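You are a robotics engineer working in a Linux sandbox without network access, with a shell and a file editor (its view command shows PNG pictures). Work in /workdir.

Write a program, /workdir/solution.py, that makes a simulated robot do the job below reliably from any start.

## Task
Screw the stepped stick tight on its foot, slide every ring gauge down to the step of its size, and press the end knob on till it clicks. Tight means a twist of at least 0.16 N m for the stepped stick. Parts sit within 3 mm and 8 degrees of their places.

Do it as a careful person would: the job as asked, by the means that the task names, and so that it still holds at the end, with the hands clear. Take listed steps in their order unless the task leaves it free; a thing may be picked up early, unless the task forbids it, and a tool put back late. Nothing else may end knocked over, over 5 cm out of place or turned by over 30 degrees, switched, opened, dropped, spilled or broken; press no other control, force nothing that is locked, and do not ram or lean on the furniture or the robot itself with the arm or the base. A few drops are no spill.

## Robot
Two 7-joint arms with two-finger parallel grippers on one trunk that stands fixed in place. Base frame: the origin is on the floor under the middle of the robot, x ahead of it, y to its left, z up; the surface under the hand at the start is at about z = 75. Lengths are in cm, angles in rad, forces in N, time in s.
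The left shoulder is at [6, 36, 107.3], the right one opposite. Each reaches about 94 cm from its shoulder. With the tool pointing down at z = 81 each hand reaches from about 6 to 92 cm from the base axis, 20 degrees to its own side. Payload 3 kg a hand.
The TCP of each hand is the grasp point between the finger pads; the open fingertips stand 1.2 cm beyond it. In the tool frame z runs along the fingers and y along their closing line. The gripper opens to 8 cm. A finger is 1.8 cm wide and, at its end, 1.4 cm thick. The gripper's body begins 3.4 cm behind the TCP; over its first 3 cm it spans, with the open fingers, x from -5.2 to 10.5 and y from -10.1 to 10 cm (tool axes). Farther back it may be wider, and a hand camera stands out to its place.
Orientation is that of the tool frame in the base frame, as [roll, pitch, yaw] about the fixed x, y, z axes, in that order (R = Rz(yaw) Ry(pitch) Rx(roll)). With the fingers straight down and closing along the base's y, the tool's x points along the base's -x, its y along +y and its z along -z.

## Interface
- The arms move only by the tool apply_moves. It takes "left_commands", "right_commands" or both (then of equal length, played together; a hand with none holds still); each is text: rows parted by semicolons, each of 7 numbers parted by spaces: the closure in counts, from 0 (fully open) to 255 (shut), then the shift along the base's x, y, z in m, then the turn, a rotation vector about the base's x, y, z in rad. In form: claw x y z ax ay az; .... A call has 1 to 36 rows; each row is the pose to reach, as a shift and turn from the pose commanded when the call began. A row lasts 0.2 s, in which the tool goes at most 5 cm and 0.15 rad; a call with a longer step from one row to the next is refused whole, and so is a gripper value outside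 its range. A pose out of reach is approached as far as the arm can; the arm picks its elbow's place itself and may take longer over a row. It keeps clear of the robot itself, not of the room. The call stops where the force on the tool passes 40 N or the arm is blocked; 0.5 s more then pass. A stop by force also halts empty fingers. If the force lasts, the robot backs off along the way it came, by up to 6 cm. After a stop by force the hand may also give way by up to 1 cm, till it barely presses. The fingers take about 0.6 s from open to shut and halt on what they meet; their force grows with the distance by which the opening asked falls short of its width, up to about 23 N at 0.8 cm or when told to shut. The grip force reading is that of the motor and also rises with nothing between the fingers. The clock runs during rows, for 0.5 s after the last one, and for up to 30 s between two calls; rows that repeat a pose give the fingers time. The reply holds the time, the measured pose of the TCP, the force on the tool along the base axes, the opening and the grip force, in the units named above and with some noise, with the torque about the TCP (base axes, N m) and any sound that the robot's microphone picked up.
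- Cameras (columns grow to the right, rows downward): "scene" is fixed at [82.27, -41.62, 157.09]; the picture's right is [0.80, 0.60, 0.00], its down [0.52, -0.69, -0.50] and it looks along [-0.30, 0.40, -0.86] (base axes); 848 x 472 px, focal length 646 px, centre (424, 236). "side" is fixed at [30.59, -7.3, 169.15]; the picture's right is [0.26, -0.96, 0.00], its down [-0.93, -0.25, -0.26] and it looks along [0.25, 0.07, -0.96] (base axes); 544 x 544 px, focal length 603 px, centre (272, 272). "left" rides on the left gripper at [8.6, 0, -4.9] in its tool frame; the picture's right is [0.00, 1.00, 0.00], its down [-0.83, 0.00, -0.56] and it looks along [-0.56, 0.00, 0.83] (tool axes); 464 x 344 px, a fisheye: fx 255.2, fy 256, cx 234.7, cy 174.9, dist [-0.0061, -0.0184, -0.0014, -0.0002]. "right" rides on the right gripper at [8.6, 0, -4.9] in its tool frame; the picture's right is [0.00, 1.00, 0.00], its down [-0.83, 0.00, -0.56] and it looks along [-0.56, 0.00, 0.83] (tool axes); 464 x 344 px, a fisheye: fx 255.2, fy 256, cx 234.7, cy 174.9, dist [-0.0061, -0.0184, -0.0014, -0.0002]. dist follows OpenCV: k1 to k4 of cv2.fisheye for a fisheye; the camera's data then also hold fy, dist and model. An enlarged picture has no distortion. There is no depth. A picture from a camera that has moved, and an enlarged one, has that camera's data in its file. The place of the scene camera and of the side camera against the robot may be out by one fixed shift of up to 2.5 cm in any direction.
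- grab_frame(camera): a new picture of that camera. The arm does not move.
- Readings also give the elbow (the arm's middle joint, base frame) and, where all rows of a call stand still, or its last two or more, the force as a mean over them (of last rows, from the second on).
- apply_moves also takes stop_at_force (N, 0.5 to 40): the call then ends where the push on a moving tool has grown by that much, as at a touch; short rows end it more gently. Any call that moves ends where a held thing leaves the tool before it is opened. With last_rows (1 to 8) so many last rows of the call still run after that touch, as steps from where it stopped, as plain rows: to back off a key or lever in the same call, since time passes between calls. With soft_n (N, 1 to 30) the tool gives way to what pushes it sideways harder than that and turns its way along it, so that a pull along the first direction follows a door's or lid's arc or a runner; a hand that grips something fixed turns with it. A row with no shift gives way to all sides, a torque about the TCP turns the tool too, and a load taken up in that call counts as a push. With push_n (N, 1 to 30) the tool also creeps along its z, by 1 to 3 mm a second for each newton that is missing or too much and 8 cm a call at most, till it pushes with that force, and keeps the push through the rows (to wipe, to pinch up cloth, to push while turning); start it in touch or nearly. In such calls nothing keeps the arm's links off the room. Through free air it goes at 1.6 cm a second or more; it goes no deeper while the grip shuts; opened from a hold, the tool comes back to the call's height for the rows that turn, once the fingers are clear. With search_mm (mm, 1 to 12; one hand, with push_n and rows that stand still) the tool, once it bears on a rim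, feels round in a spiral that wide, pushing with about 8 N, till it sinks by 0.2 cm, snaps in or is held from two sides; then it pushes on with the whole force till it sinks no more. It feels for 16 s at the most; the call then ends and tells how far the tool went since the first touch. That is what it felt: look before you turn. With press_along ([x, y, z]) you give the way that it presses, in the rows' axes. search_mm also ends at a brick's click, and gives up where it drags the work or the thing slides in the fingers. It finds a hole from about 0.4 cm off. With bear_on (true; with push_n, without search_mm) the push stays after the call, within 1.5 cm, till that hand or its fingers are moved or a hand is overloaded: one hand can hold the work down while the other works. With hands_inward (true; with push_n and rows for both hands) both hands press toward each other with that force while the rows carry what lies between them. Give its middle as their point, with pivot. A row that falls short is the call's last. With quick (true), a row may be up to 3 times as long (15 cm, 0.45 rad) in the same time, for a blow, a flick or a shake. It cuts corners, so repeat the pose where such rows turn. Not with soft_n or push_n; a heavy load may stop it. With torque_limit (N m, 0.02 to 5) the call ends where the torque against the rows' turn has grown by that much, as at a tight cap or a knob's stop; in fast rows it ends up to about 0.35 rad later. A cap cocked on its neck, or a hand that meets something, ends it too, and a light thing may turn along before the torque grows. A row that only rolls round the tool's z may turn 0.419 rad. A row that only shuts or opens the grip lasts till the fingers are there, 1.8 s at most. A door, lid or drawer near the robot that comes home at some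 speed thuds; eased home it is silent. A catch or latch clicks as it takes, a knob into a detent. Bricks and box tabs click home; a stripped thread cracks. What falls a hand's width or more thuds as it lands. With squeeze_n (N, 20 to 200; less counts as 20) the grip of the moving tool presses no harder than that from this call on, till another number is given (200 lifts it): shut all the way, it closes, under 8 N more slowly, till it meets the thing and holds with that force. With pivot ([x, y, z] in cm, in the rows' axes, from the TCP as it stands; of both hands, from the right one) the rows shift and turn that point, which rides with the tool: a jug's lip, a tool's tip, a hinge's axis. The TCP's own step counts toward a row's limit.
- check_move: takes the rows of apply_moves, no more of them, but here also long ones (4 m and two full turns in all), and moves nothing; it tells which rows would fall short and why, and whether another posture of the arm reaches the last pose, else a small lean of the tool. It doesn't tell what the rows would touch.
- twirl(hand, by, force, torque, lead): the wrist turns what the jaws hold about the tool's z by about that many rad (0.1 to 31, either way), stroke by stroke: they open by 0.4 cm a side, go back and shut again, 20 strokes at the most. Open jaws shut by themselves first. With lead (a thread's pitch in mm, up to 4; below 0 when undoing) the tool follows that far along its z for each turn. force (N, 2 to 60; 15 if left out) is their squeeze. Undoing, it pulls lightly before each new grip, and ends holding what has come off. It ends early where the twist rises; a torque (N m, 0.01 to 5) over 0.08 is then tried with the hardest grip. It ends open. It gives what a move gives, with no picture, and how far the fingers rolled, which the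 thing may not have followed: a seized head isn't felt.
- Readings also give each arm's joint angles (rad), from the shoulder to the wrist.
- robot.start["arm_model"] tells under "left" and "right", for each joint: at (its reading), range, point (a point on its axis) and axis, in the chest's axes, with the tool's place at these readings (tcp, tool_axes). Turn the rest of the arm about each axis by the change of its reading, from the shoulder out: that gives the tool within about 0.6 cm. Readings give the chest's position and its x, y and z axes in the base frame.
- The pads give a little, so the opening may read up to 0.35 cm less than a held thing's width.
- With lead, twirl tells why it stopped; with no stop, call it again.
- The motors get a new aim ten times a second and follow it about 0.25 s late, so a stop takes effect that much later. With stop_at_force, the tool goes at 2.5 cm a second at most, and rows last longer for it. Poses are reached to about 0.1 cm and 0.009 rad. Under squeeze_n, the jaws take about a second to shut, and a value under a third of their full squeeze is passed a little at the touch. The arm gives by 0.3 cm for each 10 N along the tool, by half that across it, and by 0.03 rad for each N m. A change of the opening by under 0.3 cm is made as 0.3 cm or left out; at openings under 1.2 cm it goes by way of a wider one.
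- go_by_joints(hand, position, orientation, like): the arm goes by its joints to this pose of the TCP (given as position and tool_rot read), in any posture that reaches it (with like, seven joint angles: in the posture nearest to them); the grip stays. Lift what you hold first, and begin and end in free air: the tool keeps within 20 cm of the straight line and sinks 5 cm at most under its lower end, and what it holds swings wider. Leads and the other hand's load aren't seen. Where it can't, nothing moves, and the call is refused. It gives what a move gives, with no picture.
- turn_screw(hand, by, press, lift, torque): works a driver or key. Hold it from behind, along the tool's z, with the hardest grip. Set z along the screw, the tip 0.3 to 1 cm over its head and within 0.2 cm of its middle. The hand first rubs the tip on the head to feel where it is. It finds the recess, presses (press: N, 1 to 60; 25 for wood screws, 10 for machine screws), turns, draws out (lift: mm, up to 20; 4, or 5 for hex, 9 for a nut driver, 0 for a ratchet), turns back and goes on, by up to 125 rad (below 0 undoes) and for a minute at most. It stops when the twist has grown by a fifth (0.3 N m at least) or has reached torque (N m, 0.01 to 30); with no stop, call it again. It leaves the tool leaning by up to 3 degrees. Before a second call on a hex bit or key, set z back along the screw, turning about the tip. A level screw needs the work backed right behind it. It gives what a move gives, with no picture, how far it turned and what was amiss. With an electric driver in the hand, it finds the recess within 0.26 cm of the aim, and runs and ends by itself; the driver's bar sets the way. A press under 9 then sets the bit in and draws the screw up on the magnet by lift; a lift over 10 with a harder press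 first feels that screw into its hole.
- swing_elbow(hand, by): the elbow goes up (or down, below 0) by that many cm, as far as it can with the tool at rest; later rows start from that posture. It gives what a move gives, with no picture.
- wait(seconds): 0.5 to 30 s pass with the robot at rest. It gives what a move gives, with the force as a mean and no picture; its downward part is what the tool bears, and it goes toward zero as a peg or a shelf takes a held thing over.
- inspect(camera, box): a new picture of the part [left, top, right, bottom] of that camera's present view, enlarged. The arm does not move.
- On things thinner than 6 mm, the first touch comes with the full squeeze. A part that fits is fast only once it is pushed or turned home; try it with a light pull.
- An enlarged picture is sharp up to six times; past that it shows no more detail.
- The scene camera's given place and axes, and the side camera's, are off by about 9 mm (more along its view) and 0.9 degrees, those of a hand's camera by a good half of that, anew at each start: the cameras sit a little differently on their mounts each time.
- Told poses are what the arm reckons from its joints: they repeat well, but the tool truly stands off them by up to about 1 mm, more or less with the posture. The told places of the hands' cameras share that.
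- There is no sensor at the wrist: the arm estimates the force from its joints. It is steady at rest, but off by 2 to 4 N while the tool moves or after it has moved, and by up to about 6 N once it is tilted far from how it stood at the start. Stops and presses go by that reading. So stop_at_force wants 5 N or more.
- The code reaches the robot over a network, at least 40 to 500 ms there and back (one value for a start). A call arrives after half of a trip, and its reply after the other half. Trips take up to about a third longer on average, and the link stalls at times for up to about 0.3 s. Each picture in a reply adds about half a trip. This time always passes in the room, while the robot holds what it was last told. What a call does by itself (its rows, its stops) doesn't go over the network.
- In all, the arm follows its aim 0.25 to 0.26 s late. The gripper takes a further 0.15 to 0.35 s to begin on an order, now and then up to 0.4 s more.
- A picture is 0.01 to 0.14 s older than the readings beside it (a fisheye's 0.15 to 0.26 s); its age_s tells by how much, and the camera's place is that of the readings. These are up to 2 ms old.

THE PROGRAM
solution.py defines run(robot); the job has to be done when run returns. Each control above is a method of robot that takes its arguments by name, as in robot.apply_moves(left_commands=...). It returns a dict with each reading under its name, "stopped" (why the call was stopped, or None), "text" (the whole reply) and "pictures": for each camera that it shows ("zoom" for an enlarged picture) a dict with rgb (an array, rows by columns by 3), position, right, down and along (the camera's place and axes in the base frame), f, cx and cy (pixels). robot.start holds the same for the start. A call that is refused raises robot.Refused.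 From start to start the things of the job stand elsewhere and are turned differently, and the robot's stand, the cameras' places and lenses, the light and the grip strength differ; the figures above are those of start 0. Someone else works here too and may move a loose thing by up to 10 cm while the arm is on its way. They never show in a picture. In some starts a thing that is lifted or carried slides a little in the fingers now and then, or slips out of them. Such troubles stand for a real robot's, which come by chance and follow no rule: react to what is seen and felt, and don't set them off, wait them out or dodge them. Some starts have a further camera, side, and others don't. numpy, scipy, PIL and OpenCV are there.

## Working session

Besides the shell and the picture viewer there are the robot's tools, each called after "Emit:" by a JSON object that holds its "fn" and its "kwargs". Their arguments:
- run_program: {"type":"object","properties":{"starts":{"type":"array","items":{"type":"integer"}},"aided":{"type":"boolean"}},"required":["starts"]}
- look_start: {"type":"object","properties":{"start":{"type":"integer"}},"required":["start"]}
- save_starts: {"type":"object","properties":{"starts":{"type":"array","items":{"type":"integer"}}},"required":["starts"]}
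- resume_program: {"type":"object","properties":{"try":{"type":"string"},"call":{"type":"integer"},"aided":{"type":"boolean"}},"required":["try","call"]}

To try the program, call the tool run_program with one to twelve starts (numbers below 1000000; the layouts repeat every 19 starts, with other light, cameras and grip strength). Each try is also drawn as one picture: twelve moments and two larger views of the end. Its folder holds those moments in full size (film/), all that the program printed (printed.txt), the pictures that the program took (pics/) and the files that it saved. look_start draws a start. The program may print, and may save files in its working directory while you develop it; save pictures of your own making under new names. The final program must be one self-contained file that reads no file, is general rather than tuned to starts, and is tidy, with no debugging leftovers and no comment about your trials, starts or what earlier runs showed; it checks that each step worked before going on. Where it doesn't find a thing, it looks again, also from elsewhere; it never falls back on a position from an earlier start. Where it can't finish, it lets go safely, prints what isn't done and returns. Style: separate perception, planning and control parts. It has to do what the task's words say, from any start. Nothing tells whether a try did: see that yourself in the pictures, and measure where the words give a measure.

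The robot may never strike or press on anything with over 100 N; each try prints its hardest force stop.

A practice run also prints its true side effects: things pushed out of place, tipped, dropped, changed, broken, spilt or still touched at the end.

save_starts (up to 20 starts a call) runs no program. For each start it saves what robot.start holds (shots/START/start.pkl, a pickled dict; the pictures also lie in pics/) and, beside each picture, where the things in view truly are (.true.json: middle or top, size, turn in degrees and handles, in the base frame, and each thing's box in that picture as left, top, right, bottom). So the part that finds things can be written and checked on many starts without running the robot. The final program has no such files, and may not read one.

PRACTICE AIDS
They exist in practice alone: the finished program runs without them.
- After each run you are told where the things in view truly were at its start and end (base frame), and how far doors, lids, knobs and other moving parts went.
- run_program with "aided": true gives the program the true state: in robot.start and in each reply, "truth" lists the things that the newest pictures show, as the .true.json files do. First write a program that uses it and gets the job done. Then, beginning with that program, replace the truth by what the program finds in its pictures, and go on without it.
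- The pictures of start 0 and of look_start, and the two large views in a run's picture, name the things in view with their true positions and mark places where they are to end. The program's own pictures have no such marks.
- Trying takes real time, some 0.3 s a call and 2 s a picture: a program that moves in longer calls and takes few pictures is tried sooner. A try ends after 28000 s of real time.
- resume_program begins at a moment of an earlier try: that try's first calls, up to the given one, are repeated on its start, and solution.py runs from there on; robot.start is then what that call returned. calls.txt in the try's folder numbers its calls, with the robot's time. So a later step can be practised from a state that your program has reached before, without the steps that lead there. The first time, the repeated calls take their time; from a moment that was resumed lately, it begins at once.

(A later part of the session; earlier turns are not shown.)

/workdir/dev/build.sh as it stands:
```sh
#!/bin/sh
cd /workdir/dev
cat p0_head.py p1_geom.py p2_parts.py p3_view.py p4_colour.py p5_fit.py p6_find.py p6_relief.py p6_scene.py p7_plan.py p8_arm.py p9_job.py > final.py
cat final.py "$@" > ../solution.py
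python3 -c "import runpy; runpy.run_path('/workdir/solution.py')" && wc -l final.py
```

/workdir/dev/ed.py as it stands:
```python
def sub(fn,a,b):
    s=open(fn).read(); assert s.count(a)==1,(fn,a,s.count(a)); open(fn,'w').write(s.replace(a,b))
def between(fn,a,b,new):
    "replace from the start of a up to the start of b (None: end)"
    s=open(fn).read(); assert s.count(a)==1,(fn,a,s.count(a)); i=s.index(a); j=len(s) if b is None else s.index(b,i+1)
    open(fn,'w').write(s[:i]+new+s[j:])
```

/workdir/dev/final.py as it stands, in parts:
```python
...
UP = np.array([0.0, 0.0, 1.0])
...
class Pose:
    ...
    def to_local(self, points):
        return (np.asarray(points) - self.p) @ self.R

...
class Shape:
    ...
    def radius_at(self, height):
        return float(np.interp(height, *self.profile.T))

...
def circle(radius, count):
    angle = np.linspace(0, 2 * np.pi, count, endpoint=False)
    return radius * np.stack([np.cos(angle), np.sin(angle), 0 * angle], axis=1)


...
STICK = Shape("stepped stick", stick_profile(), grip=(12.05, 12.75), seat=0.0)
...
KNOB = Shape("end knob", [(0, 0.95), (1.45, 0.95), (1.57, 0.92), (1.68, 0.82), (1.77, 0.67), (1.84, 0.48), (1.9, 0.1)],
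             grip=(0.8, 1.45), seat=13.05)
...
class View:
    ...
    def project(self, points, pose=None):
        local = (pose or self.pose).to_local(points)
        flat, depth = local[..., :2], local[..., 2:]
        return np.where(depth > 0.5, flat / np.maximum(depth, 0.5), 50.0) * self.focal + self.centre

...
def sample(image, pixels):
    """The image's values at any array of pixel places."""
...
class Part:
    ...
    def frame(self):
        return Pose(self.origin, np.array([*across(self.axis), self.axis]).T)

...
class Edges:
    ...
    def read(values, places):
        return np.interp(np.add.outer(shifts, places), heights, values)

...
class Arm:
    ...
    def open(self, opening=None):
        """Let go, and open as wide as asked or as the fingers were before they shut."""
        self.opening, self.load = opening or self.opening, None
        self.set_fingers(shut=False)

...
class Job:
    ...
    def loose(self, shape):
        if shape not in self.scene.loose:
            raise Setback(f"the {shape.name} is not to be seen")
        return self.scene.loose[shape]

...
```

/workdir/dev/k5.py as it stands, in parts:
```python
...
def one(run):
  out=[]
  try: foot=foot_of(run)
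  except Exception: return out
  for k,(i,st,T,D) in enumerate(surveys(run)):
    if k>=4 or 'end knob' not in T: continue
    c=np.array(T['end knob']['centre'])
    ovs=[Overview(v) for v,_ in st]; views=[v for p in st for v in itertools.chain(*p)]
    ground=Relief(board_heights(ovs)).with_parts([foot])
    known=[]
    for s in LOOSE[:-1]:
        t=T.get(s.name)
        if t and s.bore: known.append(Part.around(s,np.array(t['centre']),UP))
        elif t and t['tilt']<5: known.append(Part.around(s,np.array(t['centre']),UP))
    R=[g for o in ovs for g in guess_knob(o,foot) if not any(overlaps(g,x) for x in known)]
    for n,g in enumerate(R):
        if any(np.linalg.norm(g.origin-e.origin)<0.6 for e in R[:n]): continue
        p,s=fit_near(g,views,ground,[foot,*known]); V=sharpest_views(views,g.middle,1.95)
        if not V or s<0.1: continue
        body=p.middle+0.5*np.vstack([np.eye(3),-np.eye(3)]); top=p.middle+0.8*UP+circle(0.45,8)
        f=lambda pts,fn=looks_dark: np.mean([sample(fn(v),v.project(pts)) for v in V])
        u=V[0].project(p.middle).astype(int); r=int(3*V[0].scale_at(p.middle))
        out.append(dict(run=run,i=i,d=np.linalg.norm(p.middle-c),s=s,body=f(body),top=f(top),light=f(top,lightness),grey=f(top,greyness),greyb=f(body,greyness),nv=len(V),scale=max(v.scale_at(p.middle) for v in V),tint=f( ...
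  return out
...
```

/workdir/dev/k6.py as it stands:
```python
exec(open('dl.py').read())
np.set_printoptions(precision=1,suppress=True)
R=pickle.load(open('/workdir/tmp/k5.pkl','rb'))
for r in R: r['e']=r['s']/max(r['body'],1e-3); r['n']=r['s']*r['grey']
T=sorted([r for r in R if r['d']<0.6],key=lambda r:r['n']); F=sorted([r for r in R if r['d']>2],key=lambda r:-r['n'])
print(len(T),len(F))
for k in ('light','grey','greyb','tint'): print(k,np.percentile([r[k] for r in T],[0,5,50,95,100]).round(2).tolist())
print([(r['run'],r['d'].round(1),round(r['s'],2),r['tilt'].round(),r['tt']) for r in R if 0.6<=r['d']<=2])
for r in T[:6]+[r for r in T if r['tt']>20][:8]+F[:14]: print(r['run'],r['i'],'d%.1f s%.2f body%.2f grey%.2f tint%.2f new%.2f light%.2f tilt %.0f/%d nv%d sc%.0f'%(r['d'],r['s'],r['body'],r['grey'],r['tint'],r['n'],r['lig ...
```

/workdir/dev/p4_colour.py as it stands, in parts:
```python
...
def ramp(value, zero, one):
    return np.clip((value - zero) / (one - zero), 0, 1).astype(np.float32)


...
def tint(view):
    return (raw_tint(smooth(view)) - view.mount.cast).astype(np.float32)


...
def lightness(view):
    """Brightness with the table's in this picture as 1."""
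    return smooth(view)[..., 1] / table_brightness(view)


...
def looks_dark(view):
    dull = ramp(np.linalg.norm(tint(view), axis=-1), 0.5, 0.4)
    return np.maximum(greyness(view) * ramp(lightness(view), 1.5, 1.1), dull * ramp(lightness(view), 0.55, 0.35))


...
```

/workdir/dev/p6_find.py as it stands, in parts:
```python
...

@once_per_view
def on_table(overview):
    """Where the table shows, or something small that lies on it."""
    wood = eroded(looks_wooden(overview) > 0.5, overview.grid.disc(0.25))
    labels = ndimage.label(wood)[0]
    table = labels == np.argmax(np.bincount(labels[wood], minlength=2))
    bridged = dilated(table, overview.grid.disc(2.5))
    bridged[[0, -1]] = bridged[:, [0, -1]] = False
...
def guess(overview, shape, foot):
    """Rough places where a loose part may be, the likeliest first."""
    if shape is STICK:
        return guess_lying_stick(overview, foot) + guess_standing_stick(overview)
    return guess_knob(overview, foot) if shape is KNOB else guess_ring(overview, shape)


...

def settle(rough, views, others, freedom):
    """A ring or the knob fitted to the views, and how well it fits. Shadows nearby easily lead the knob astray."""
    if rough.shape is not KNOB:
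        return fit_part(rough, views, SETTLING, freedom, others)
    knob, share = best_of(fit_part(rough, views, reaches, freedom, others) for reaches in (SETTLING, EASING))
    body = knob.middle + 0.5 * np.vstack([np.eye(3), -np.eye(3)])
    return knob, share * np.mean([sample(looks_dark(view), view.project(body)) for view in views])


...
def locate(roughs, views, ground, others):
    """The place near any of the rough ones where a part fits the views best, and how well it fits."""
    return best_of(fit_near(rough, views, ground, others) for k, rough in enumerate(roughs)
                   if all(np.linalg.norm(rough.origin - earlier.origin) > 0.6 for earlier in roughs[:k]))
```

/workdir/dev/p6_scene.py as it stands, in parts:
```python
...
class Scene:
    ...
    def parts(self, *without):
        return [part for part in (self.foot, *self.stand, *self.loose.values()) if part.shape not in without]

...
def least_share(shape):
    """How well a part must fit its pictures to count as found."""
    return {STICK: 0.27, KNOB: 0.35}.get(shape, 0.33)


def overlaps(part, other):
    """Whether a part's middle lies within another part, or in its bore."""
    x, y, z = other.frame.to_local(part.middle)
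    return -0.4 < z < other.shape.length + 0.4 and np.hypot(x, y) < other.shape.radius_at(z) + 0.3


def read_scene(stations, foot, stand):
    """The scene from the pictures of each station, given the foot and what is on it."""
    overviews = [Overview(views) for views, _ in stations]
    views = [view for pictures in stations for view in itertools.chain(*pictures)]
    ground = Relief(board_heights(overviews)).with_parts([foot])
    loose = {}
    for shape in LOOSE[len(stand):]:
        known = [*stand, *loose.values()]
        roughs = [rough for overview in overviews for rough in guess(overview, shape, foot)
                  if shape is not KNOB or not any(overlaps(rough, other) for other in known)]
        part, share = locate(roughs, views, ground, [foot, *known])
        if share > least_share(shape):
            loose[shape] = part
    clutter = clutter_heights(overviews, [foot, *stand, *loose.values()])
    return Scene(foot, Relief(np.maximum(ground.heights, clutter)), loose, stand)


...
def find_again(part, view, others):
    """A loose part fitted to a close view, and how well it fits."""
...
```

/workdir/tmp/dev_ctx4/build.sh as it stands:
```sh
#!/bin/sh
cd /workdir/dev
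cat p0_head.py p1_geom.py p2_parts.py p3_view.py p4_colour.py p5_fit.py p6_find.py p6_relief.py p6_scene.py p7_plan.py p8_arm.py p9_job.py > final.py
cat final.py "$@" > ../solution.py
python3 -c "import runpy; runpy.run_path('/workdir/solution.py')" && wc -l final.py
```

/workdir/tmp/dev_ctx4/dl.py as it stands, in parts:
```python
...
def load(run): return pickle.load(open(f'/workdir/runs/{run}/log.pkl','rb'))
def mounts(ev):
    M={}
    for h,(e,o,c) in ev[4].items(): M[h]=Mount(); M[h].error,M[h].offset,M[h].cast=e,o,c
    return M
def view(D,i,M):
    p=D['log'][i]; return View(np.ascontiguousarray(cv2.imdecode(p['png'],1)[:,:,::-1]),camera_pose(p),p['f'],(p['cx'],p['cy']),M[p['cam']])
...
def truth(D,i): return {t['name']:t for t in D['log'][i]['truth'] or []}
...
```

```bash
cd /workdir/dev; python3 - <<'E'
from ed import *
sub('p4_colour.py','''@once_per_view
def looks_metal(view):''','''@once_per_view
def looks_black(view):
    return ramp(np.linalg.norm(tint(view), axis=-1), 0.24, 0.12) * ramp(lightness(view), 1.15, 0.8)


@once_per_view
def looks_metal(view):''')
sub('p6_find.py','''    body = knob.middle + 0.5 * np.vstack([np.eye(3), -np.eye(3)])
    return knob, share * np.mean([sample(looks_dark(view), view.project(body)) for view in views])
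''','''    if any(reaches_into(knob, other) for other in others):
        return knob, 0.0
    top = knob.middle + 0.8 * UP + circle(0.45, 8)
    return knob, share * np.mean([sample(looks_black(view), view.project(top)) for view in views])
''')
sub('p6_find.py','''def settle(rough, views, others, freedom):''','''def reaches_into(knob, other):
    """Whether the knob would lie partly within another part, or in its bore."""
    x, y, z = other.frame.to_local(knob.middle)
    return -0.4 < z < other.shape.length + 0.4 and np.hypot(x, y) < other.shape.radius_at(z) + 0.6


def settle(rough, views, others, freedom):''')
between('p6_scene.py','def overlaps(part, other):','def read_scene(','')
sub('p6_scene.py','''        known = [*stand, *loose.values()]
        roughs = [rough for overview in overviews for rough in guess(overview, shape, foot)
                  if shape is not KNOB or not any(overlaps(rough, other) for other in known)]
        part, share = locate(roughs, views, ground, [foot, *known])
''','''        roughs = [rough for overview in overviews for rough in guess(overview, shape, foot)]
        part, share = locate(roughs, views, ground, [foot, *stand, *loose.values()])
''')
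sub('p6_scene.py','return {STICK: 0.27, KNOB: 0.35}.get(shape, 0.33)','return 0.33 if shape.bore else 0.27')
sub('k5.py'," if not any(overlaps(g,x) for x in known)]","]")
sub('k5.py',"if k>=4 or","if k>=2 or")
E
cat > k7.py <<'E'
exec(open('dl.py').read())
import os
for run in sorted(os.listdir('/workdir/runs')):
    if run<'027' or not os.path.exists(f'/workdir/runs/{run}/log.pkl'): continue
    D=load(run)
    for ev in D['ev']:
        if ev[0]=='find_again' and ev[3][0][0]=='end knob':
            v=view(D,ev[1]-1,mounts(ev)); P=parts(ev); p,s=find_again(P[0],v,[]); top=p.middle+0.8*UP+circle(0.45,8); T=truth(D,ev[1]-1).get('end knob')
            print(run,ev[1],'s%.2f black %.2f light %.2f'%(s,sample(looks_black(v),v.project(top)).mean(),sample(lightness(v),v.project(top)).mean()),T and (p.middle-T['centre'],round(np.degrees(p.tilt)),T['tilt']))
E
python3 k7.py; time python3 k5.py; sed -i "s/r\['n'\]=r\['s'\]\*r\['grey'\]/r['n']=r['s']/; s/+\[r for r in T if r\['tt'\]>20\]\[:8\]+F\[:14\]/+F[:8]/" k6.py; python3 k6.py
```

```text
027_start20 86 s0.80 black 0.95 light 0.56 (array([-0.04,  0.04,  0.05]), 0, 0)
027_start22 85 s0.84 black 1.00 light 0.59 (array([0.09, 0.03, 0.05]), 0, 0)
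029_start21 113 s0.79 black 0.97 light 0.56 (array([-0.07,  0.05,  0.05]), 0, 0)
029_start29 159 s0.64 black 1.00 light 0.59 (array([-0.08,  0.02,  0.05]), 0, 0)
029_start30 154 s0.48 black 0.70 light 0.73 (array([ 0.12, -0.07,  0.1 ]), 96, 98)
029_start30 174 s0.54 black 0.69 light 0.73 (array([ 0.12, -0.03,  0.1 ]), 96, 98)
029_start30 212 s0.69 black 0.97 light 0.65 (array([ 0.12, -0.03,  0.1 ]), 97, 98)
029_start30 232 s0.47 black 0.70 light 0.72 (array([ 0.13, -0.06,  0.1 ]), 97, 98)
030_start37 49 s0.48 black 0.97 light 0.57 (array([-0.19,  0.14, -0.15]), 0, 10)
030_start37 50 s0.78 black 0.94 light 0.58 (array([-0.03,  0.03,  0.05]), 0, 0)
030_start37 200 s0.75 black 0.89 light 0.62 (array([-0.03, -0.02,  0.05]), 0, 0)
030_start38 168 s0.79 black 0.99 light 0.55 (array([0.08, 0.02, 0.05]), 0, 0)
030_start49 304 s0.80 black 1.00 light 0.47 (array([-0.04,  0.09,  0.12]), 98, 98)
030_start53 81 s0.81 black 1.00 light 0.62 (array([-0.13, -0.05,  0.05]), 0, 0)
031_start37 48 s0.49 black 0.97 light 0.56 (array([-0.21,  0.15, -0.15]), 0, 10)
031_start37 49 s0.81 black 0.96 light 0.57 (array([-0.  ,  0.02,  0.05]), 0, 0)
031_start37 81 s0.72 black 0.88 light 0.62 (array([-0.02,  0.06,  0.05]), 0, 0)
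031_start42 84 s0.74 black 0.90 light 0.64 (array([0.05, 0.1 , 0.05]), 0, 0)
031_start43 108 s0.83 black 1.00 light 0.50 (array([ 0.01, -0.01,  0.05]), 0, 0)
032_start45 117 s0.69 black 0.82 light 0.74 (array([0.  , 0.06, 0.05]), 0, 0)
032_start46 129 s0.71 black 1.00 light 0.39 (array([0.01, 0.01, 0.05]), 0, 0)
032_start47 85 s0.76 black 0.90 light 0.61 (array([-0.01, -0.04,  0.05]), 0, 0)
032_start50 117 s0.65 black 0.79 light 0.65 (array([0.05, 0.01, 0.05]), 0, 0)
037_start45 57 s0.53 black 0.69 light 0.80 (array([-0.04,  0.01,  0.05]), 0, 0)
41 44
light [0.52, 0.52, 0.62, 0.69, 0.7]
grey [1.0, 1.0, 1.0, 1.0, 1.0]
greyb [0.86, 0.94, 1.0, 1.0, 1.0]
tint [0.05, 0.05, 0.07, 0.08, 0.08]
[]
032_start46 92 d0.1 s0.32 body1.00 grey1.00 tint0.05 new0.32 light0.66 tilt 0/0 nv2 sc30 [-15.7   7.5   2. ] True
032_start46 92 d0.1 s0.32 body1.00 grey1.00 tint0.05 new0.32 light0.66 tilt 0/0 nv2 sc30 [-15.7   7.5   2. ] True
032_start46 47 d0.1 s0.34 body1.00 grey1.00 tint0.05 new0.34 light0.67 tilt 0/0 nv2 sc30 [-15.7   7.5   2. ] False
032_start46 47 d0.1 s0.34 body1.00 grey1.00 tint0.05 new0.34 light0.67 tilt 0/0 nv2 sc30 [-15.7   7.5   2. ] False
030_start37 48 d0.2 s0.35 body1.00 grey1.00 tint0.06 new0.35 light0.65 tilt 0/10 nv2 sc28 [-2.9  3.   1.8] False
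030_start37 48 d0.2 s0.35 body1.00 grey1.00 tint0.06 new0.35 light0.65 tilt 0/10 nv2 sc28 [-2.9  3.   1.8] False
027_start29 92 d14.7 s0.25 body1.00 grey1.00 tint0.04 new0.25 light0.63 tilt 0/0 nv2 sc25 [-0.9 -3.2  1.8] False
031_start42 51 d29.3 s0.22 body1.00 grey1.00 tint0.03 new0.22 light0.76 tilt 101/0 nv2 sc30 [ 0.7 -3.2  1.5] False
031_start37 47 d4.4 s0.21 body1.00 grey1.00 tint0.04 new0.21 light0.69 tilt 0/10 nv2 sc29 [-1.1 -1.   2.5] False
030_start38 50 d16.0 s0.20 body1.00 grey1.00 tint0.03 new0.20 light0.74 tilt 112/0 nv2 sc29 [ 0.9 -3.   1.7] False
030_start53 46 d13.7 s0.19 body1.00 grey0.98 tint0.05 new0.19 light0.73 tilt 0/0 nv2 sc32 [-0.9 -3.   1.8] False
030_start37 48 d4.4 s0.19 body1.00 grey1.00 tint0.04 new0.19 light0.70 tilt 0/10 nv2 sc30 [-1.  -1.1  2.5] False
029_start29 94 d14.3 s0.18 body1.00 grey1.00 tint0.05 new0.18 light0.60 tilt 0/0 nv2 sc25 [-0.4 -3.3  1.8] False
037_start45 19 d14.2 s0.18 body0.89 grey0.94 tint0.08 new0.18 light0.88 tilt 94/0 nv2 sc30 [-1.8  2.1  1.5] True
real	4m22.579s
user	8m24.966s
sys	0m7.094s
```

```bash
cd /workdir/dev; ./build.sh wrap.py
```

```text
2279 final.py
```

Emit:
{"fn": "run_program", "kwargs": {"starts": [51,52,54,55], "aided": true}}

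```text
start 51: the program ran to its end; ended at 1062 s after 554 calls; force stops 0; side effects: none; picture: runs/038_start51/film.png
truly, at the start (base frame, cm): blue ring gauge middle [77.0, -5.6, 75.4], turned 173.0 degrees; orange ring gauge middle [70.0, -12.8, 76.4], turned 10.0 degrees; green ring gauge middle [42.9, -0.8, 75.4], turned 46.0 degrees; purple ring gauge middle [74.3, 5.7, 75.4], turned 39.0 degrees; yellow ring gauge middle [58.7, -21.4, 75.4], turned 93.0 degrees; red ring gauge middle [46.7, 9.5, 75.4], turned 70.0 degrees; teal ring gauge middle [47.7, -8.9, 75.4], turned 127.0 degrees; stepped stick middle [76.3, 14.3, 76.2], turned -134.0 degrees; end knob middle [61.8, 18.7, 76.9], turned -155.0 degrees; stick board middle [61.1, 21.6, 76.0], turned -102.0 degrees; gauge board middle [65.1, -7.8, 75.8], turned -91.0 degrees; crucible carriage middle [55.0, 43.0, 75.9], turned -93.0 degrees; crucible middle [64.6, 43.3, 76.8], turned -80.0 degrees; flask cradle middle [55.0, 51.5, 76.3], turned -86.0 degrees; gauge leaflet middle [91.9, 4.3, 88.3], turned -91.0 degrees
truly, at the end (base frame, cm): blue ring gauge middle [65.5, 6.5, 78.9], turned 134.0 degrees; orange ring gauge middle [65.5, 6.5, 80.4], turned 50.0 degrees; green ring gauge middle [65.5, 6.5, 82.0], turned 65.0 degrees; purple ring gauge middle [65.5, 6.5, 83.6], turned 151.0 degrees; yellow ring gauge middle [65.5, 6.5, 85.2], turned -78.0 degrees; red ring gauge middle [65.5, 6.5, 86.8], turned 46.0 degrees; teal ring gauge middle [65.5, 6.5, 88.4], turned 166.0 degrees; stepped stick middle [65.5, 6.5, 83.6], turned -46.0 degrees; end knob middle [65.5, 6.5, 90.6], turned -155.0 degrees; crucible carriage middle [55.0, 43.0, 75.9], turned -93.0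 degrees
 #466    find_again p161 yellow 0.94 moved[-0.01 -0.07  0.  ] tilt 0.0 err[-0.05 -0.04  0.05] tilt 0/0
  903 #469    take right h-10 t38 c1.8 w2.07 z77.58
  910 #474    find_in_hand p162 yellow 0.86 moved[-0.05 -0.09  0.01] tilt 1.6 err[-0.01 -0.05 -0.06] tilt 2/0
  910 #474    axis_as_seen p162 [0.02 0.02 0.  ]
  915 #476      down 6.80 of 6.78  F [-0.1 -1.2 -0.2] over 0.06
  924 #481    find_on_stick p163 yellow 0.90 over 0.03 err[-0.05 -0.11  0.08] tilt 1/1
  924 #481 slide_on_ring red ring gauge
  942 #489    find_again p164 red ri 0.91 moved[-0.03 -0.09  0.  ] tilt 0.0 err[-0.09 -0.07  0.05] tilt 0/0
  948 #492    take left h20 t38 c1.4 w1.86 z76.56
  954 #497    find_in_hand p165 red ri 0.79 moved[-0.01  0.03 -0.09] tilt 0.4 err[ 0.04 -0.11  0.09] tilt 0/1
  954 #497    axis_as_seen p165 [ 0.02 -0.04  0.  ]
  958 #499      down 5.16 of 5.18  F [ 1.8 -0.8  3.1] over 0.10
  968 #504    find_on_stick p166 red ri 0.89 over -0.06 err[-0.02 -0.11 -0.01] tilt 1/1
  968 #504 slide_on_ring teal ring gauge
  985 #512    find_again p167 teal r 0.79 moved[ 0.03 -0.07  0.  ] tilt 0.0 err[-0.03 -0.05  0.05] tilt 0/0
  990 #515    take right h-20 t38 c1.4 w1.68 z76.59
  997 #520    find_in_hand p168 teal r 0.86 moved[-0.08 -0.08  0.02] tilt 1.3 err[-0.11 -0.08  0.06] tilt 1/0
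  997 #520    axis_as_seen p168 [-0.03  0.01  0.  ]
 1001 #522      down 3.69 of 3.63  F [ 0.8 -0.6 -0.5] over 0.02
 1010 #527    find_on_stick p169 teal r 0.82 over 0.05 err[-0.09 -0.1   0.1 ] tilt 3/1
 1010 #527 put_on_knob 
 1028 #535    find_again p170 end kn 0.32 moved[ 0.11 -0.06  0.  ] tilt 0.0 err[ 0.11 -0.07  0.05] tilt 0/0
 1035 #538    take left h-20 t-0 c0.0 w1.83 z77.34
 1041 #543    find_in_hand p171 end kn 0.79 moved[-0.05  0.03 -0.01] tilt 0.2 err[-0.04 -0.07  0.03] tilt 0/0
 1041 #543    axis_as_seen p171 [ 0.13 -0.    0.  ]
 1044 #545      down 0.76 of 0.78  F [ 2.  -1.9  1.6] over 1.27
 1047 #546     apply_moves stopped in row 2 (left hand): it sank and bears again, or is held from two sides; the commanded pose is now the measured one ['heard: snap']
 1047 #546    feel_down ['the left tool went since the first touch: [-0.06, 0.03, -1.15]', 'stopped in row 2 (left hand): it sank and bears again, or is held from two sides; the commanded pose is now the measured one']
 1056 #551    find_on_stick p172 end kn 0.54 over -0.11 err[-0.   -0.1  -0.11] tilt 0/0
Done: the stick is tight, and the rings and the knob are on.
 1062 #554 END pics 173 cpu 123 elbow ymax 39 ymin -40 zmin 112

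start 52: the program ran to its end; ended at 914 s after 426 calls; force stops 0; side effects: none; picture: runs/038_start52/film.png
truly, at the start (base frame, cm): blue ring gauge middle [59.9, -15.1, 75.4], turned -137.0 degrees; orange ring gauge middle [73.8, 8.1, 75.4], turned 38.0 degrees; green ring gauge middle [64.4, -6.5, 75.4], turned -60.0 degrees; purple ring gauge middle [79.9, -21.3, 76.4], turned -50.0 degrees; yellow ring gauge middle [67.7, -12.5, 76.0], turned 78.0 degrees; red ring gauge middle [65.7, 8.4, 75.4], turned 36.0 degrees; teal ring gauge middle [61.8, -0.4, 75.4], turned -94.0 degrees; stepped stick middle [79.5, 4.6, 76.7], turned -20.0 degrees; end knob middle [89.0, 10.6, 75.9], turned -109.0 degrees; stick board middle [73.5, 18.5, 76.0], turned -90.0 degrees; gauge board middle [76.4, -20.5, 75.8], turned -94.0 degrees; crucible carriage middle [65.0, 38.0, 75.9], turned -93.0 degrees; crucible middle [74.6, 38.3, 76.8], turned -80.0 degrees; plaster flask middle [74.5, 47.0, 78.3], turned -90.0 degrees; flask cradle middle [65.0, 46.5, 76.3], turned -86.0 degrees; flask chock middle [74.5, 47.0, 76.2], turned -90.0 degrees
truly, at the end (base frame, cm): blue ring gauge middle [75.5, 1.5, 78.9], turned -174.0 degrees; orange ring gauge middle [75.5, 1.5, 80.4], turned -3.0 degrees; green ring gauge middle [75.5, 1.5, 82.0], turned -30.0 degrees; purple ring gauge middle [75.5, 1.5, 83.6], turned -10.0 degrees; yellow ring gauge middle [75.5, 1.5, 85.2], turned 24.0 degrees; red ring gauge middle [75.5, 1.5, 86.8], turned 5.0 degrees; teal ring gauge middle [75.5, 1.5, 88.4], turned -126.0 degrees; stepped stick middle [75.5, 1.5, 83.6], turned -47.0 degrees; end knob middle [75.5, 1.5, 90.6], turned -109.0 degrees
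0.91 over -0.01 err[-0.04 -0.07  0.04] tilt 2/180
  693 #309 slide_on_ring red ring gauge
  712 #317    find_again p81 red ri 0.93 moved[0.03 0.05 0.  ] tilt 0.0 err[-0.06 -0.05  0.05] tilt 0/0
  718 #320    take left h10 t38 c1.4 w1.84 z76.59
  724 #325    find_in_hand p82 red ri 0.73 moved[-0.01  0.07 -0.03] tilt 0.5 err[-0.08 -0.04 -0.03] tilt 1/0
  724 #325    axis_as_seen p82 [-0.01  0.01  0.  ]
  729 #327      down 3.78 of 5.15 TOUCH F [-1.1 -1.5 -0.5] over 1.45
  739 #332    find_on_stick p83 red ri 0.83 over 0.05 err[-0.04 -0.07  0.1 ] tilt 1/1
  739 #332 slide_on_ring teal ring gauge
  758 #340    find_again p84 teal r 0.00 moved[0. 0. 0.] tilt 0.0 err[-6.94 -6.65  0.05] tilt 0/0
Setback: the teal ring gauge is not where it was.
  758 #340 recover 
  763 #343 survey 
  771 #347    find_on_stick p85 teal r 0.00 over 1.20 err[ 6.85 -4.77 14.25] tilt 0/0
  812 #382    read_scene p107 foot [75.45  1.43 75.  ] teal [68.6  6.1 75.4] 0; end  [89.1 10.6 76. ] 0 MISSING []
  812 #382 slide_on_ring teal ring gauge
  835 #386    find_again p108 teal r 0.78 moved[-0.02 -0.    0.  ] tilt 0.0 err[-0.07 -0.09  0.05] tilt 0/0
  841 #389    take left h10 t38 c1.4 w1.63 z76.61
  848 #394    find_in_hand p109 teal r 0.64 moved[-0.09  0.05 -0.05] tilt 0.9 err[-0.12  0.03 -0.03] tilt 1/0
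  848 #394    axis_as_seen p109 [0.01 0.02 0.  ]
  852 #396      down 3.62 of 3.58  F [-2.1 -2.3  0.1] over 0.04
  864 #402    find_on_stick p110 teal r 0.92 over 0.05 err[-0.05 -0.06  0.1 ] tilt 2/1
  864 #402 put_on_knob 
  874 #407    find_again p111 end kn 0.50 moved[-0.24  0.02  0.  ] tilt 0.0 err[-0.18  0.06  0.05] tilt 0/0
  881 #410    take left h-20 t38 c2.0 w1.80 z76.56
  888 #415    find_in_hand p112 end kn 0.64 moved[ 0.14 -0.06  0.04] tilt 0.4 err[-0.02 -0.04  0.01] tilt 0/0
  888 #415    axis_as_seen p112 [0.01 0.03 0.  ]
  890 #417      down 0.76 of 0.78  F [-1.6 -0.5 -0.5] over 1.27
  897 #418     apply_moves stopped in row 2 (left hand): it sank and bears again, or is held from two sides; the commanded pose is now the measured one ['heard: snap']
  897 #418    feel_down ['the left tool went since the first touch: [-0.05, 0.04, -0.1]', 'stopped in row 2 (left hand): it sank and bears again, or is held from two sides; the commanded pose is now the measured one']
  907 #423    find_on_stick p113 end kn 0.75 over 0.06 err[-0.04 -0.07  0.06] tilt 0/0
Done: the stick is tight, and the rings and the knob are on.
  914 #426 END pics 114 cpu 73 elbow ymax 40 ymin -45 zmin 105

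start 54: the program ran to its end; ended at 1161 s after 550 calls; force stops 0; side effects: none; picture: runs/038_start54/film.png
truly, at the start (base frame, cm): blue ring gauge middle [51.5, -3.6, 75.4], turned -159.0 degrees; orange ring gauge middle [76.0, 14.6, 75.4], turned 71.0 degrees; green ring gauge middle [75.3, 4.1, 75.4], turned 173.0 degrees; purple ring gauge middle [68.6, 10.9, 75.9], turned -81.0 degrees; yellow ring gauge middle [77.0, 19.5, 75.4], turned 48.0 degrees; red ring gauge middle [42.8, -11.5, 75.4], turned 117.0 degrees; teal ring gauge middle [61.5, 4.6, 76.2], turned -12.0 degrees; stepped stick middle [50.0, 11.0, 76.2], turned 138.0 degrees; end knob middle [62.2, 15.0, 75.9], turned 171.0 degrees; gauge board middle [63.5, -10.5, 75.8], turned -90.0 degrees; stick board middle [63.5, 23.5, 76.0], turned -90.0 degrees; crucible carriage middle [55.0, 43.0, 75.9], turned -93.0 degrees; crucible middle [64.6, 43.3, 76.8], turned -80.0 degrees; flask cradle middle [55.0, 51.5, 76.3], turned -86.0 degrees; plaster flask middle [64.5, 52.0, 78.3], turned -90.0 degrees; flask chock middle [64.5, 52.0, 76.2], turned -90.0 degrees
truly, at the end (base frame, cm): blue ring gauge middle [65.5, 6.5, 78.9], turned -139.0 degrees; orange ring gauge middle [65.5, 6.5, 80.4], turned 50.0 degrees; green ring gauge middle [65.5, 6.5, 82.0], turned 174.0 degrees; purple ring gauge middle [65.5, 6.5, 83.6], turned -11.0 degrees; yellow ring gauge middle [65.5, 6.5, 85.2], turned 39.0 degrees; red ring gauge middle [65.5, 6.5, 86.8], turned 149.0 degrees; teal ring gauge middle [65.5, 6.5, 88.4], turned -42.0 degrees; stepped stick middle [65.5, 6.5, 83.6], turned -9.0 degrees; end knob middle [65.5, 6.5, 90.6], turned 172.0 degrees; crucible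 carriage middle [55.0, 43.0, 75.9], turned -93.0 degrees
[-0.03  0.11  0.05] tilt 0/0
  997 #468    take left h10 t38 c1.4 w2.03 z76.61
 1004 #473    find_in_hand p154 yellow 0.79 moved[-0.    0.15  0.09] tilt 1.1 err[-0.08  0.16  0.05] tilt 1/0
 1004 #473    axis_as_seen p154 [-0.02 -0.    0.  ]
 1010 #475      down 6.73 of 6.83  F [ 0.2 -0.2 -1.2] over 0.18
 1020 #480    find_on_stick p155 yellow 0.92 over -0.03 err[-0.05  0.09  0.02] tilt 2/1
 1020 #480 slide_on_ring red ring gauge
 1023 #482 take_posture left [ 1.09  0.38 -0.83] -> [0.25 0.26 0.07] at [63. 15. 96.]
 1040 #489    find_again p156 red ri 0.95 moved[0. 0. 0.] tilt 0.0 err[0.02 0.09 0.05] tilt 0/0
 1046 #492    take right h-10 t38 c1.4 w1.83 z76.62
 1053 #497    find_in_hand p157 red ri 0.78 moved[-0.04 -0.07  0.03] tilt 2.0 err[-0.04  0.02 -0.01] tilt 2/1
 1053 #497    axis_as_seen p157 [ 0.02 -0.06  0.  ]
 1059 #499      down 5.23 of 5.23  F [-1.2 -0.6  0.6] over 0.08
 1069 #504    find_on_stick p158 red ri 0.84 over 0.03 err[-0.05  0.1   0.08] tilt 2/1
 1069 #504 slide_on_ring teal ring gauge
 1088 #512    find_again p159 teal r 0.79 moved[ 0.09 -0.01  0.  ] tilt 0.0 err[-0.07  0.09  0.05] tilt 0/0
 1094 #515    take left h20 t38 c1.5 w1.68 z76.58
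 1101 #520    find_in_hand p160 teal r 0.69 moved[-0.05  0.09  0.02] tilt 1.2 err[-0.    0.09  0.02] tilt 1/0
 1101 #520    axis_as_seen p160 [-0.01 -0.01  0.  ]
 1106 #522      down 3.59 of 3.59  F [-0.1  1.  -1.8] over 0.08
 1115 #527    find_on_stick p161 teal r 0.92 over -0.00 err[-0.07  0.08  0.05] tilt 1/1
 1115 #527 put_on_knob 
 1124 #531    find_again p162 end kn 0.61 moved[-0.08 -0.16  0.  ] tilt 0.0 err[-0.03  0.14  0.05] tilt 0/0
 1132 #534    take left h-20 t0 c0.0 w1.79 z76.46
 1138 #539    find_in_hand p163 end kn 0.75 moved[-0.09  0.15 -0.03] tilt 0.9 err[-0.17  0.14 -0.05] tilt 1/0
 1138 #539    axis_as_seen p163 [-0.03 -0.01  0.  ]
 1141 #541      down 0.76 of 0.77  F [ 0.7 -1.5  1.9] over 1.26
 1144 #542     apply_moves stopped in row 2 (left hand): it sank and bears again, or is held from two sides; the commanded pose is now the measured one ['heard: snap']
 1144 #542    feel_down ['the left tool went since the first touch: [-0.07, 0.07, -0.8]', 'stopped in row 2 (left hand): it sank and bears again, or is held from two sides; the commanded pose is now the measured one']
 1154 #547    find_on_stick p164 end kn 0.55 over -0.00 err[-0.04  0.09 -0.  ] tilt 0/0
Done: the stick is tight, and the rings and the knob are on.
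 1161 #550 END pics 165 cpu 106 elbow ymax 44 ymin -39 zmin 114

start 55: the program ran to its end; ended at 1110 s after 512 calls; force stops 0; side effects: none; picture: runs/038_start55/film.png
truly, at the start (base frame, cm): blue ring gauge middle [78.2, -17.7, 76.4], turned -89.0 degrees; orange ring gauge middle [79.1, -7.8, 75.4], turned 74.0 degrees; green ring gauge middle [71.6, -12.9, 76.1], turned 97.0 degrees; purple ring gauge middle [61.9, -29.0, 76.1], turned 85.0 degrees; yellow ring gauge middle [72.3, -19.3, 76.4], turned 12.0 degrees; red ring gauge middle [64.0, -8.6, 75.4], turned 93.0 degrees; teal ring gauge middle [49.9, -17.7, 75.4], turned -69.0 degrees; stepped stick middle [59.7, 2.0, 76.2], turned 110.0 degrees; end knob middle [79.1, 2.2, 75.9], turned -123.0 degrees; stick board middle [68.5, 13.5, 76.0], turned -90.0 degrees; gauge board middle [70.3, -21.5, 75.8], turned -94.0 degrees; crucible carriage middle [60.0, 33.0, 75.9], turned -93.0 degrees; crucible middle [69.6, 33.3, 76.8], turned -80.0 degrees; flask cradle middle [60.0, 41.5, 76.3], turned -86.0 degrees; plaster flask middle [69.5, 42.0, 78.3], turned -90.0 degrees; flask chock middle [69.5, 42.0, 76.2], turned -90.0 degrees
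truly, at the end (base frame, cm): blue ring gauge middle [70.5, -3.5, 78.9], turned -79.0 degrees; orange ring gauge middle [70.5, -3.5, 80.4], turned 107.0 degrees; green ring gauge middle [70.5, -3.5, 82.0], turned -20.0 degrees; purple ring gauge middle [70.5, -3.5, 83.6], turned -141.0 degrees; yellow ring gauge middle [70.5, -3.5, 85.2], turned 53.0 degrees; red ring gauge middle [70.5, -3.5, 86.8], turned 29.0 degrees; teal ring gauge middle [70.5, -3.5, 88.4], turned -117.0 degrees; stepped stick middle [70.5, -3.5, 83.6], turned 125.0 degrees; end knob middle [70.5, -3.5, 90.6], turned -134.0 degrees
.02  0.05] tilt 0/0
  933 #432    take right h-30 t38 c1.4 w2.03 z77.57
  940 #437    find_in_hand p145 yellow 0.78 moved[-0.02  0.08  0.01] tilt 1.6 err[-0.04 -0.06 -0.03] tilt 2/0
  940 #437    axis_as_seen p145 [-0.    0.01  0.  ]
  946 #439      down 6.79 of 6.77  F [ 3.6 -1.7 -3.8] over 0.06
  956 #444    find_on_stick p146 yellow 0.83 over 0.02 err[ 0.01 -0.09  0.07] tilt 2/0
  956 #444 slide_on_ring red ring gauge
  968 #449    find_again p147 red ri 0.93 moved[-0.07  0.03  0.  ] tilt 0.0 err[-0.06 -0.07  0.05] tilt 0/0
  974 #452    take right h70 t38 c1.4 w1.83 z76.62
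  990 #458    find_in_hand p148 red ri 0.85 moved[-0.12 -0.03 -0.06] tilt 1.8 err[-0.05 -0.09 -0.09] tilt 2/2
  990 #458    axis_as_seen p148 [-0.02  0.01  0.  ]
  995 #460      down 5.32 of 5.27  F [-0.2 -0.9 -2. ] over 0.03
 1005 #465    find_on_stick p149 red ri 0.82 over -0.04 err[-0.01 -0.09  0.01] tilt 2/1
 1005 #465 slide_on_ring teal ring gauge
 1017 #470    find_again p150 teal r 0.81 moved[0.01 0.02 0.  ] tilt 0.0 err[ 0.01 -0.03  0.05] tilt 0/0
 1023 #473    take right h70 t38 c1.4 w1.64 z76.54
 1038 #479    find_in_hand p151 teal r 0.76 moved[-0.11 -0.04 -0.06] tilt 0.4 err[-0.11 -0.1  -0.03] tilt 0/0
 1038 #479    axis_as_seen p151 [-0. -0.  0.]
 1043 #481      down 3.61 of 3.64  F [ 1.7 -2.1 -0.6] over 0.11
 1053 #486    find_on_stick p152 teal r 0.94 over -0.02 err[-0.   -0.09  0.03] tilt 1/1
 1053 #486 put_on_knob 
 1053 #487 take_posture right [ 0.76  0.54 -0.48] -> [0.13 0.49 0.24] at [ 69. -10.  94.]
 1071 #494    find_again p153 end kn 0.73 moved[-0.15  0.06  0.  ] tilt 0.0 err[-0.06 -0.08  0.05] tilt 0/0
 1078 #497    take left h-10 t12 c0.9 w1.76 z76.47
 1085 #502    find_in_hand p154 end kn 0.76 moved[ 0.01  0.04 -0.  ] tilt 0.2 err[-0.1  -0.01 -0.05] tilt 0/0
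 1085 #502    axis_as_seen p154 [-0.02  0.04  0.  ]
 1088 #504      down 0.78 of 0.78  F [-0.2  2.1  2. ] over 1.25
 1094 #505     apply_moves stopped in row 2 (left hand): it sank and bears again, or is held from two sides; the commanded pose is now the measured one ['heard: snap']
 1094 #505    feel_down ['the left tool went since the first touch: [-0.05, 0.02, -0.1]', 'stopped in row 2 (left hand): it sank and bears again, or is held from two sides; the commanded pose is now the measured one']
 1104 #510    find_on_stick p155 end kn 0.68 over 0.05 err[-0.01 -0.09  0.05] tilt 0/0
Done: the stick is tight, and the rings and the knob are on.
 1110 #512 END pics 156 cpu 101 elbow ymax 44 ymin -49 zmin 110
```

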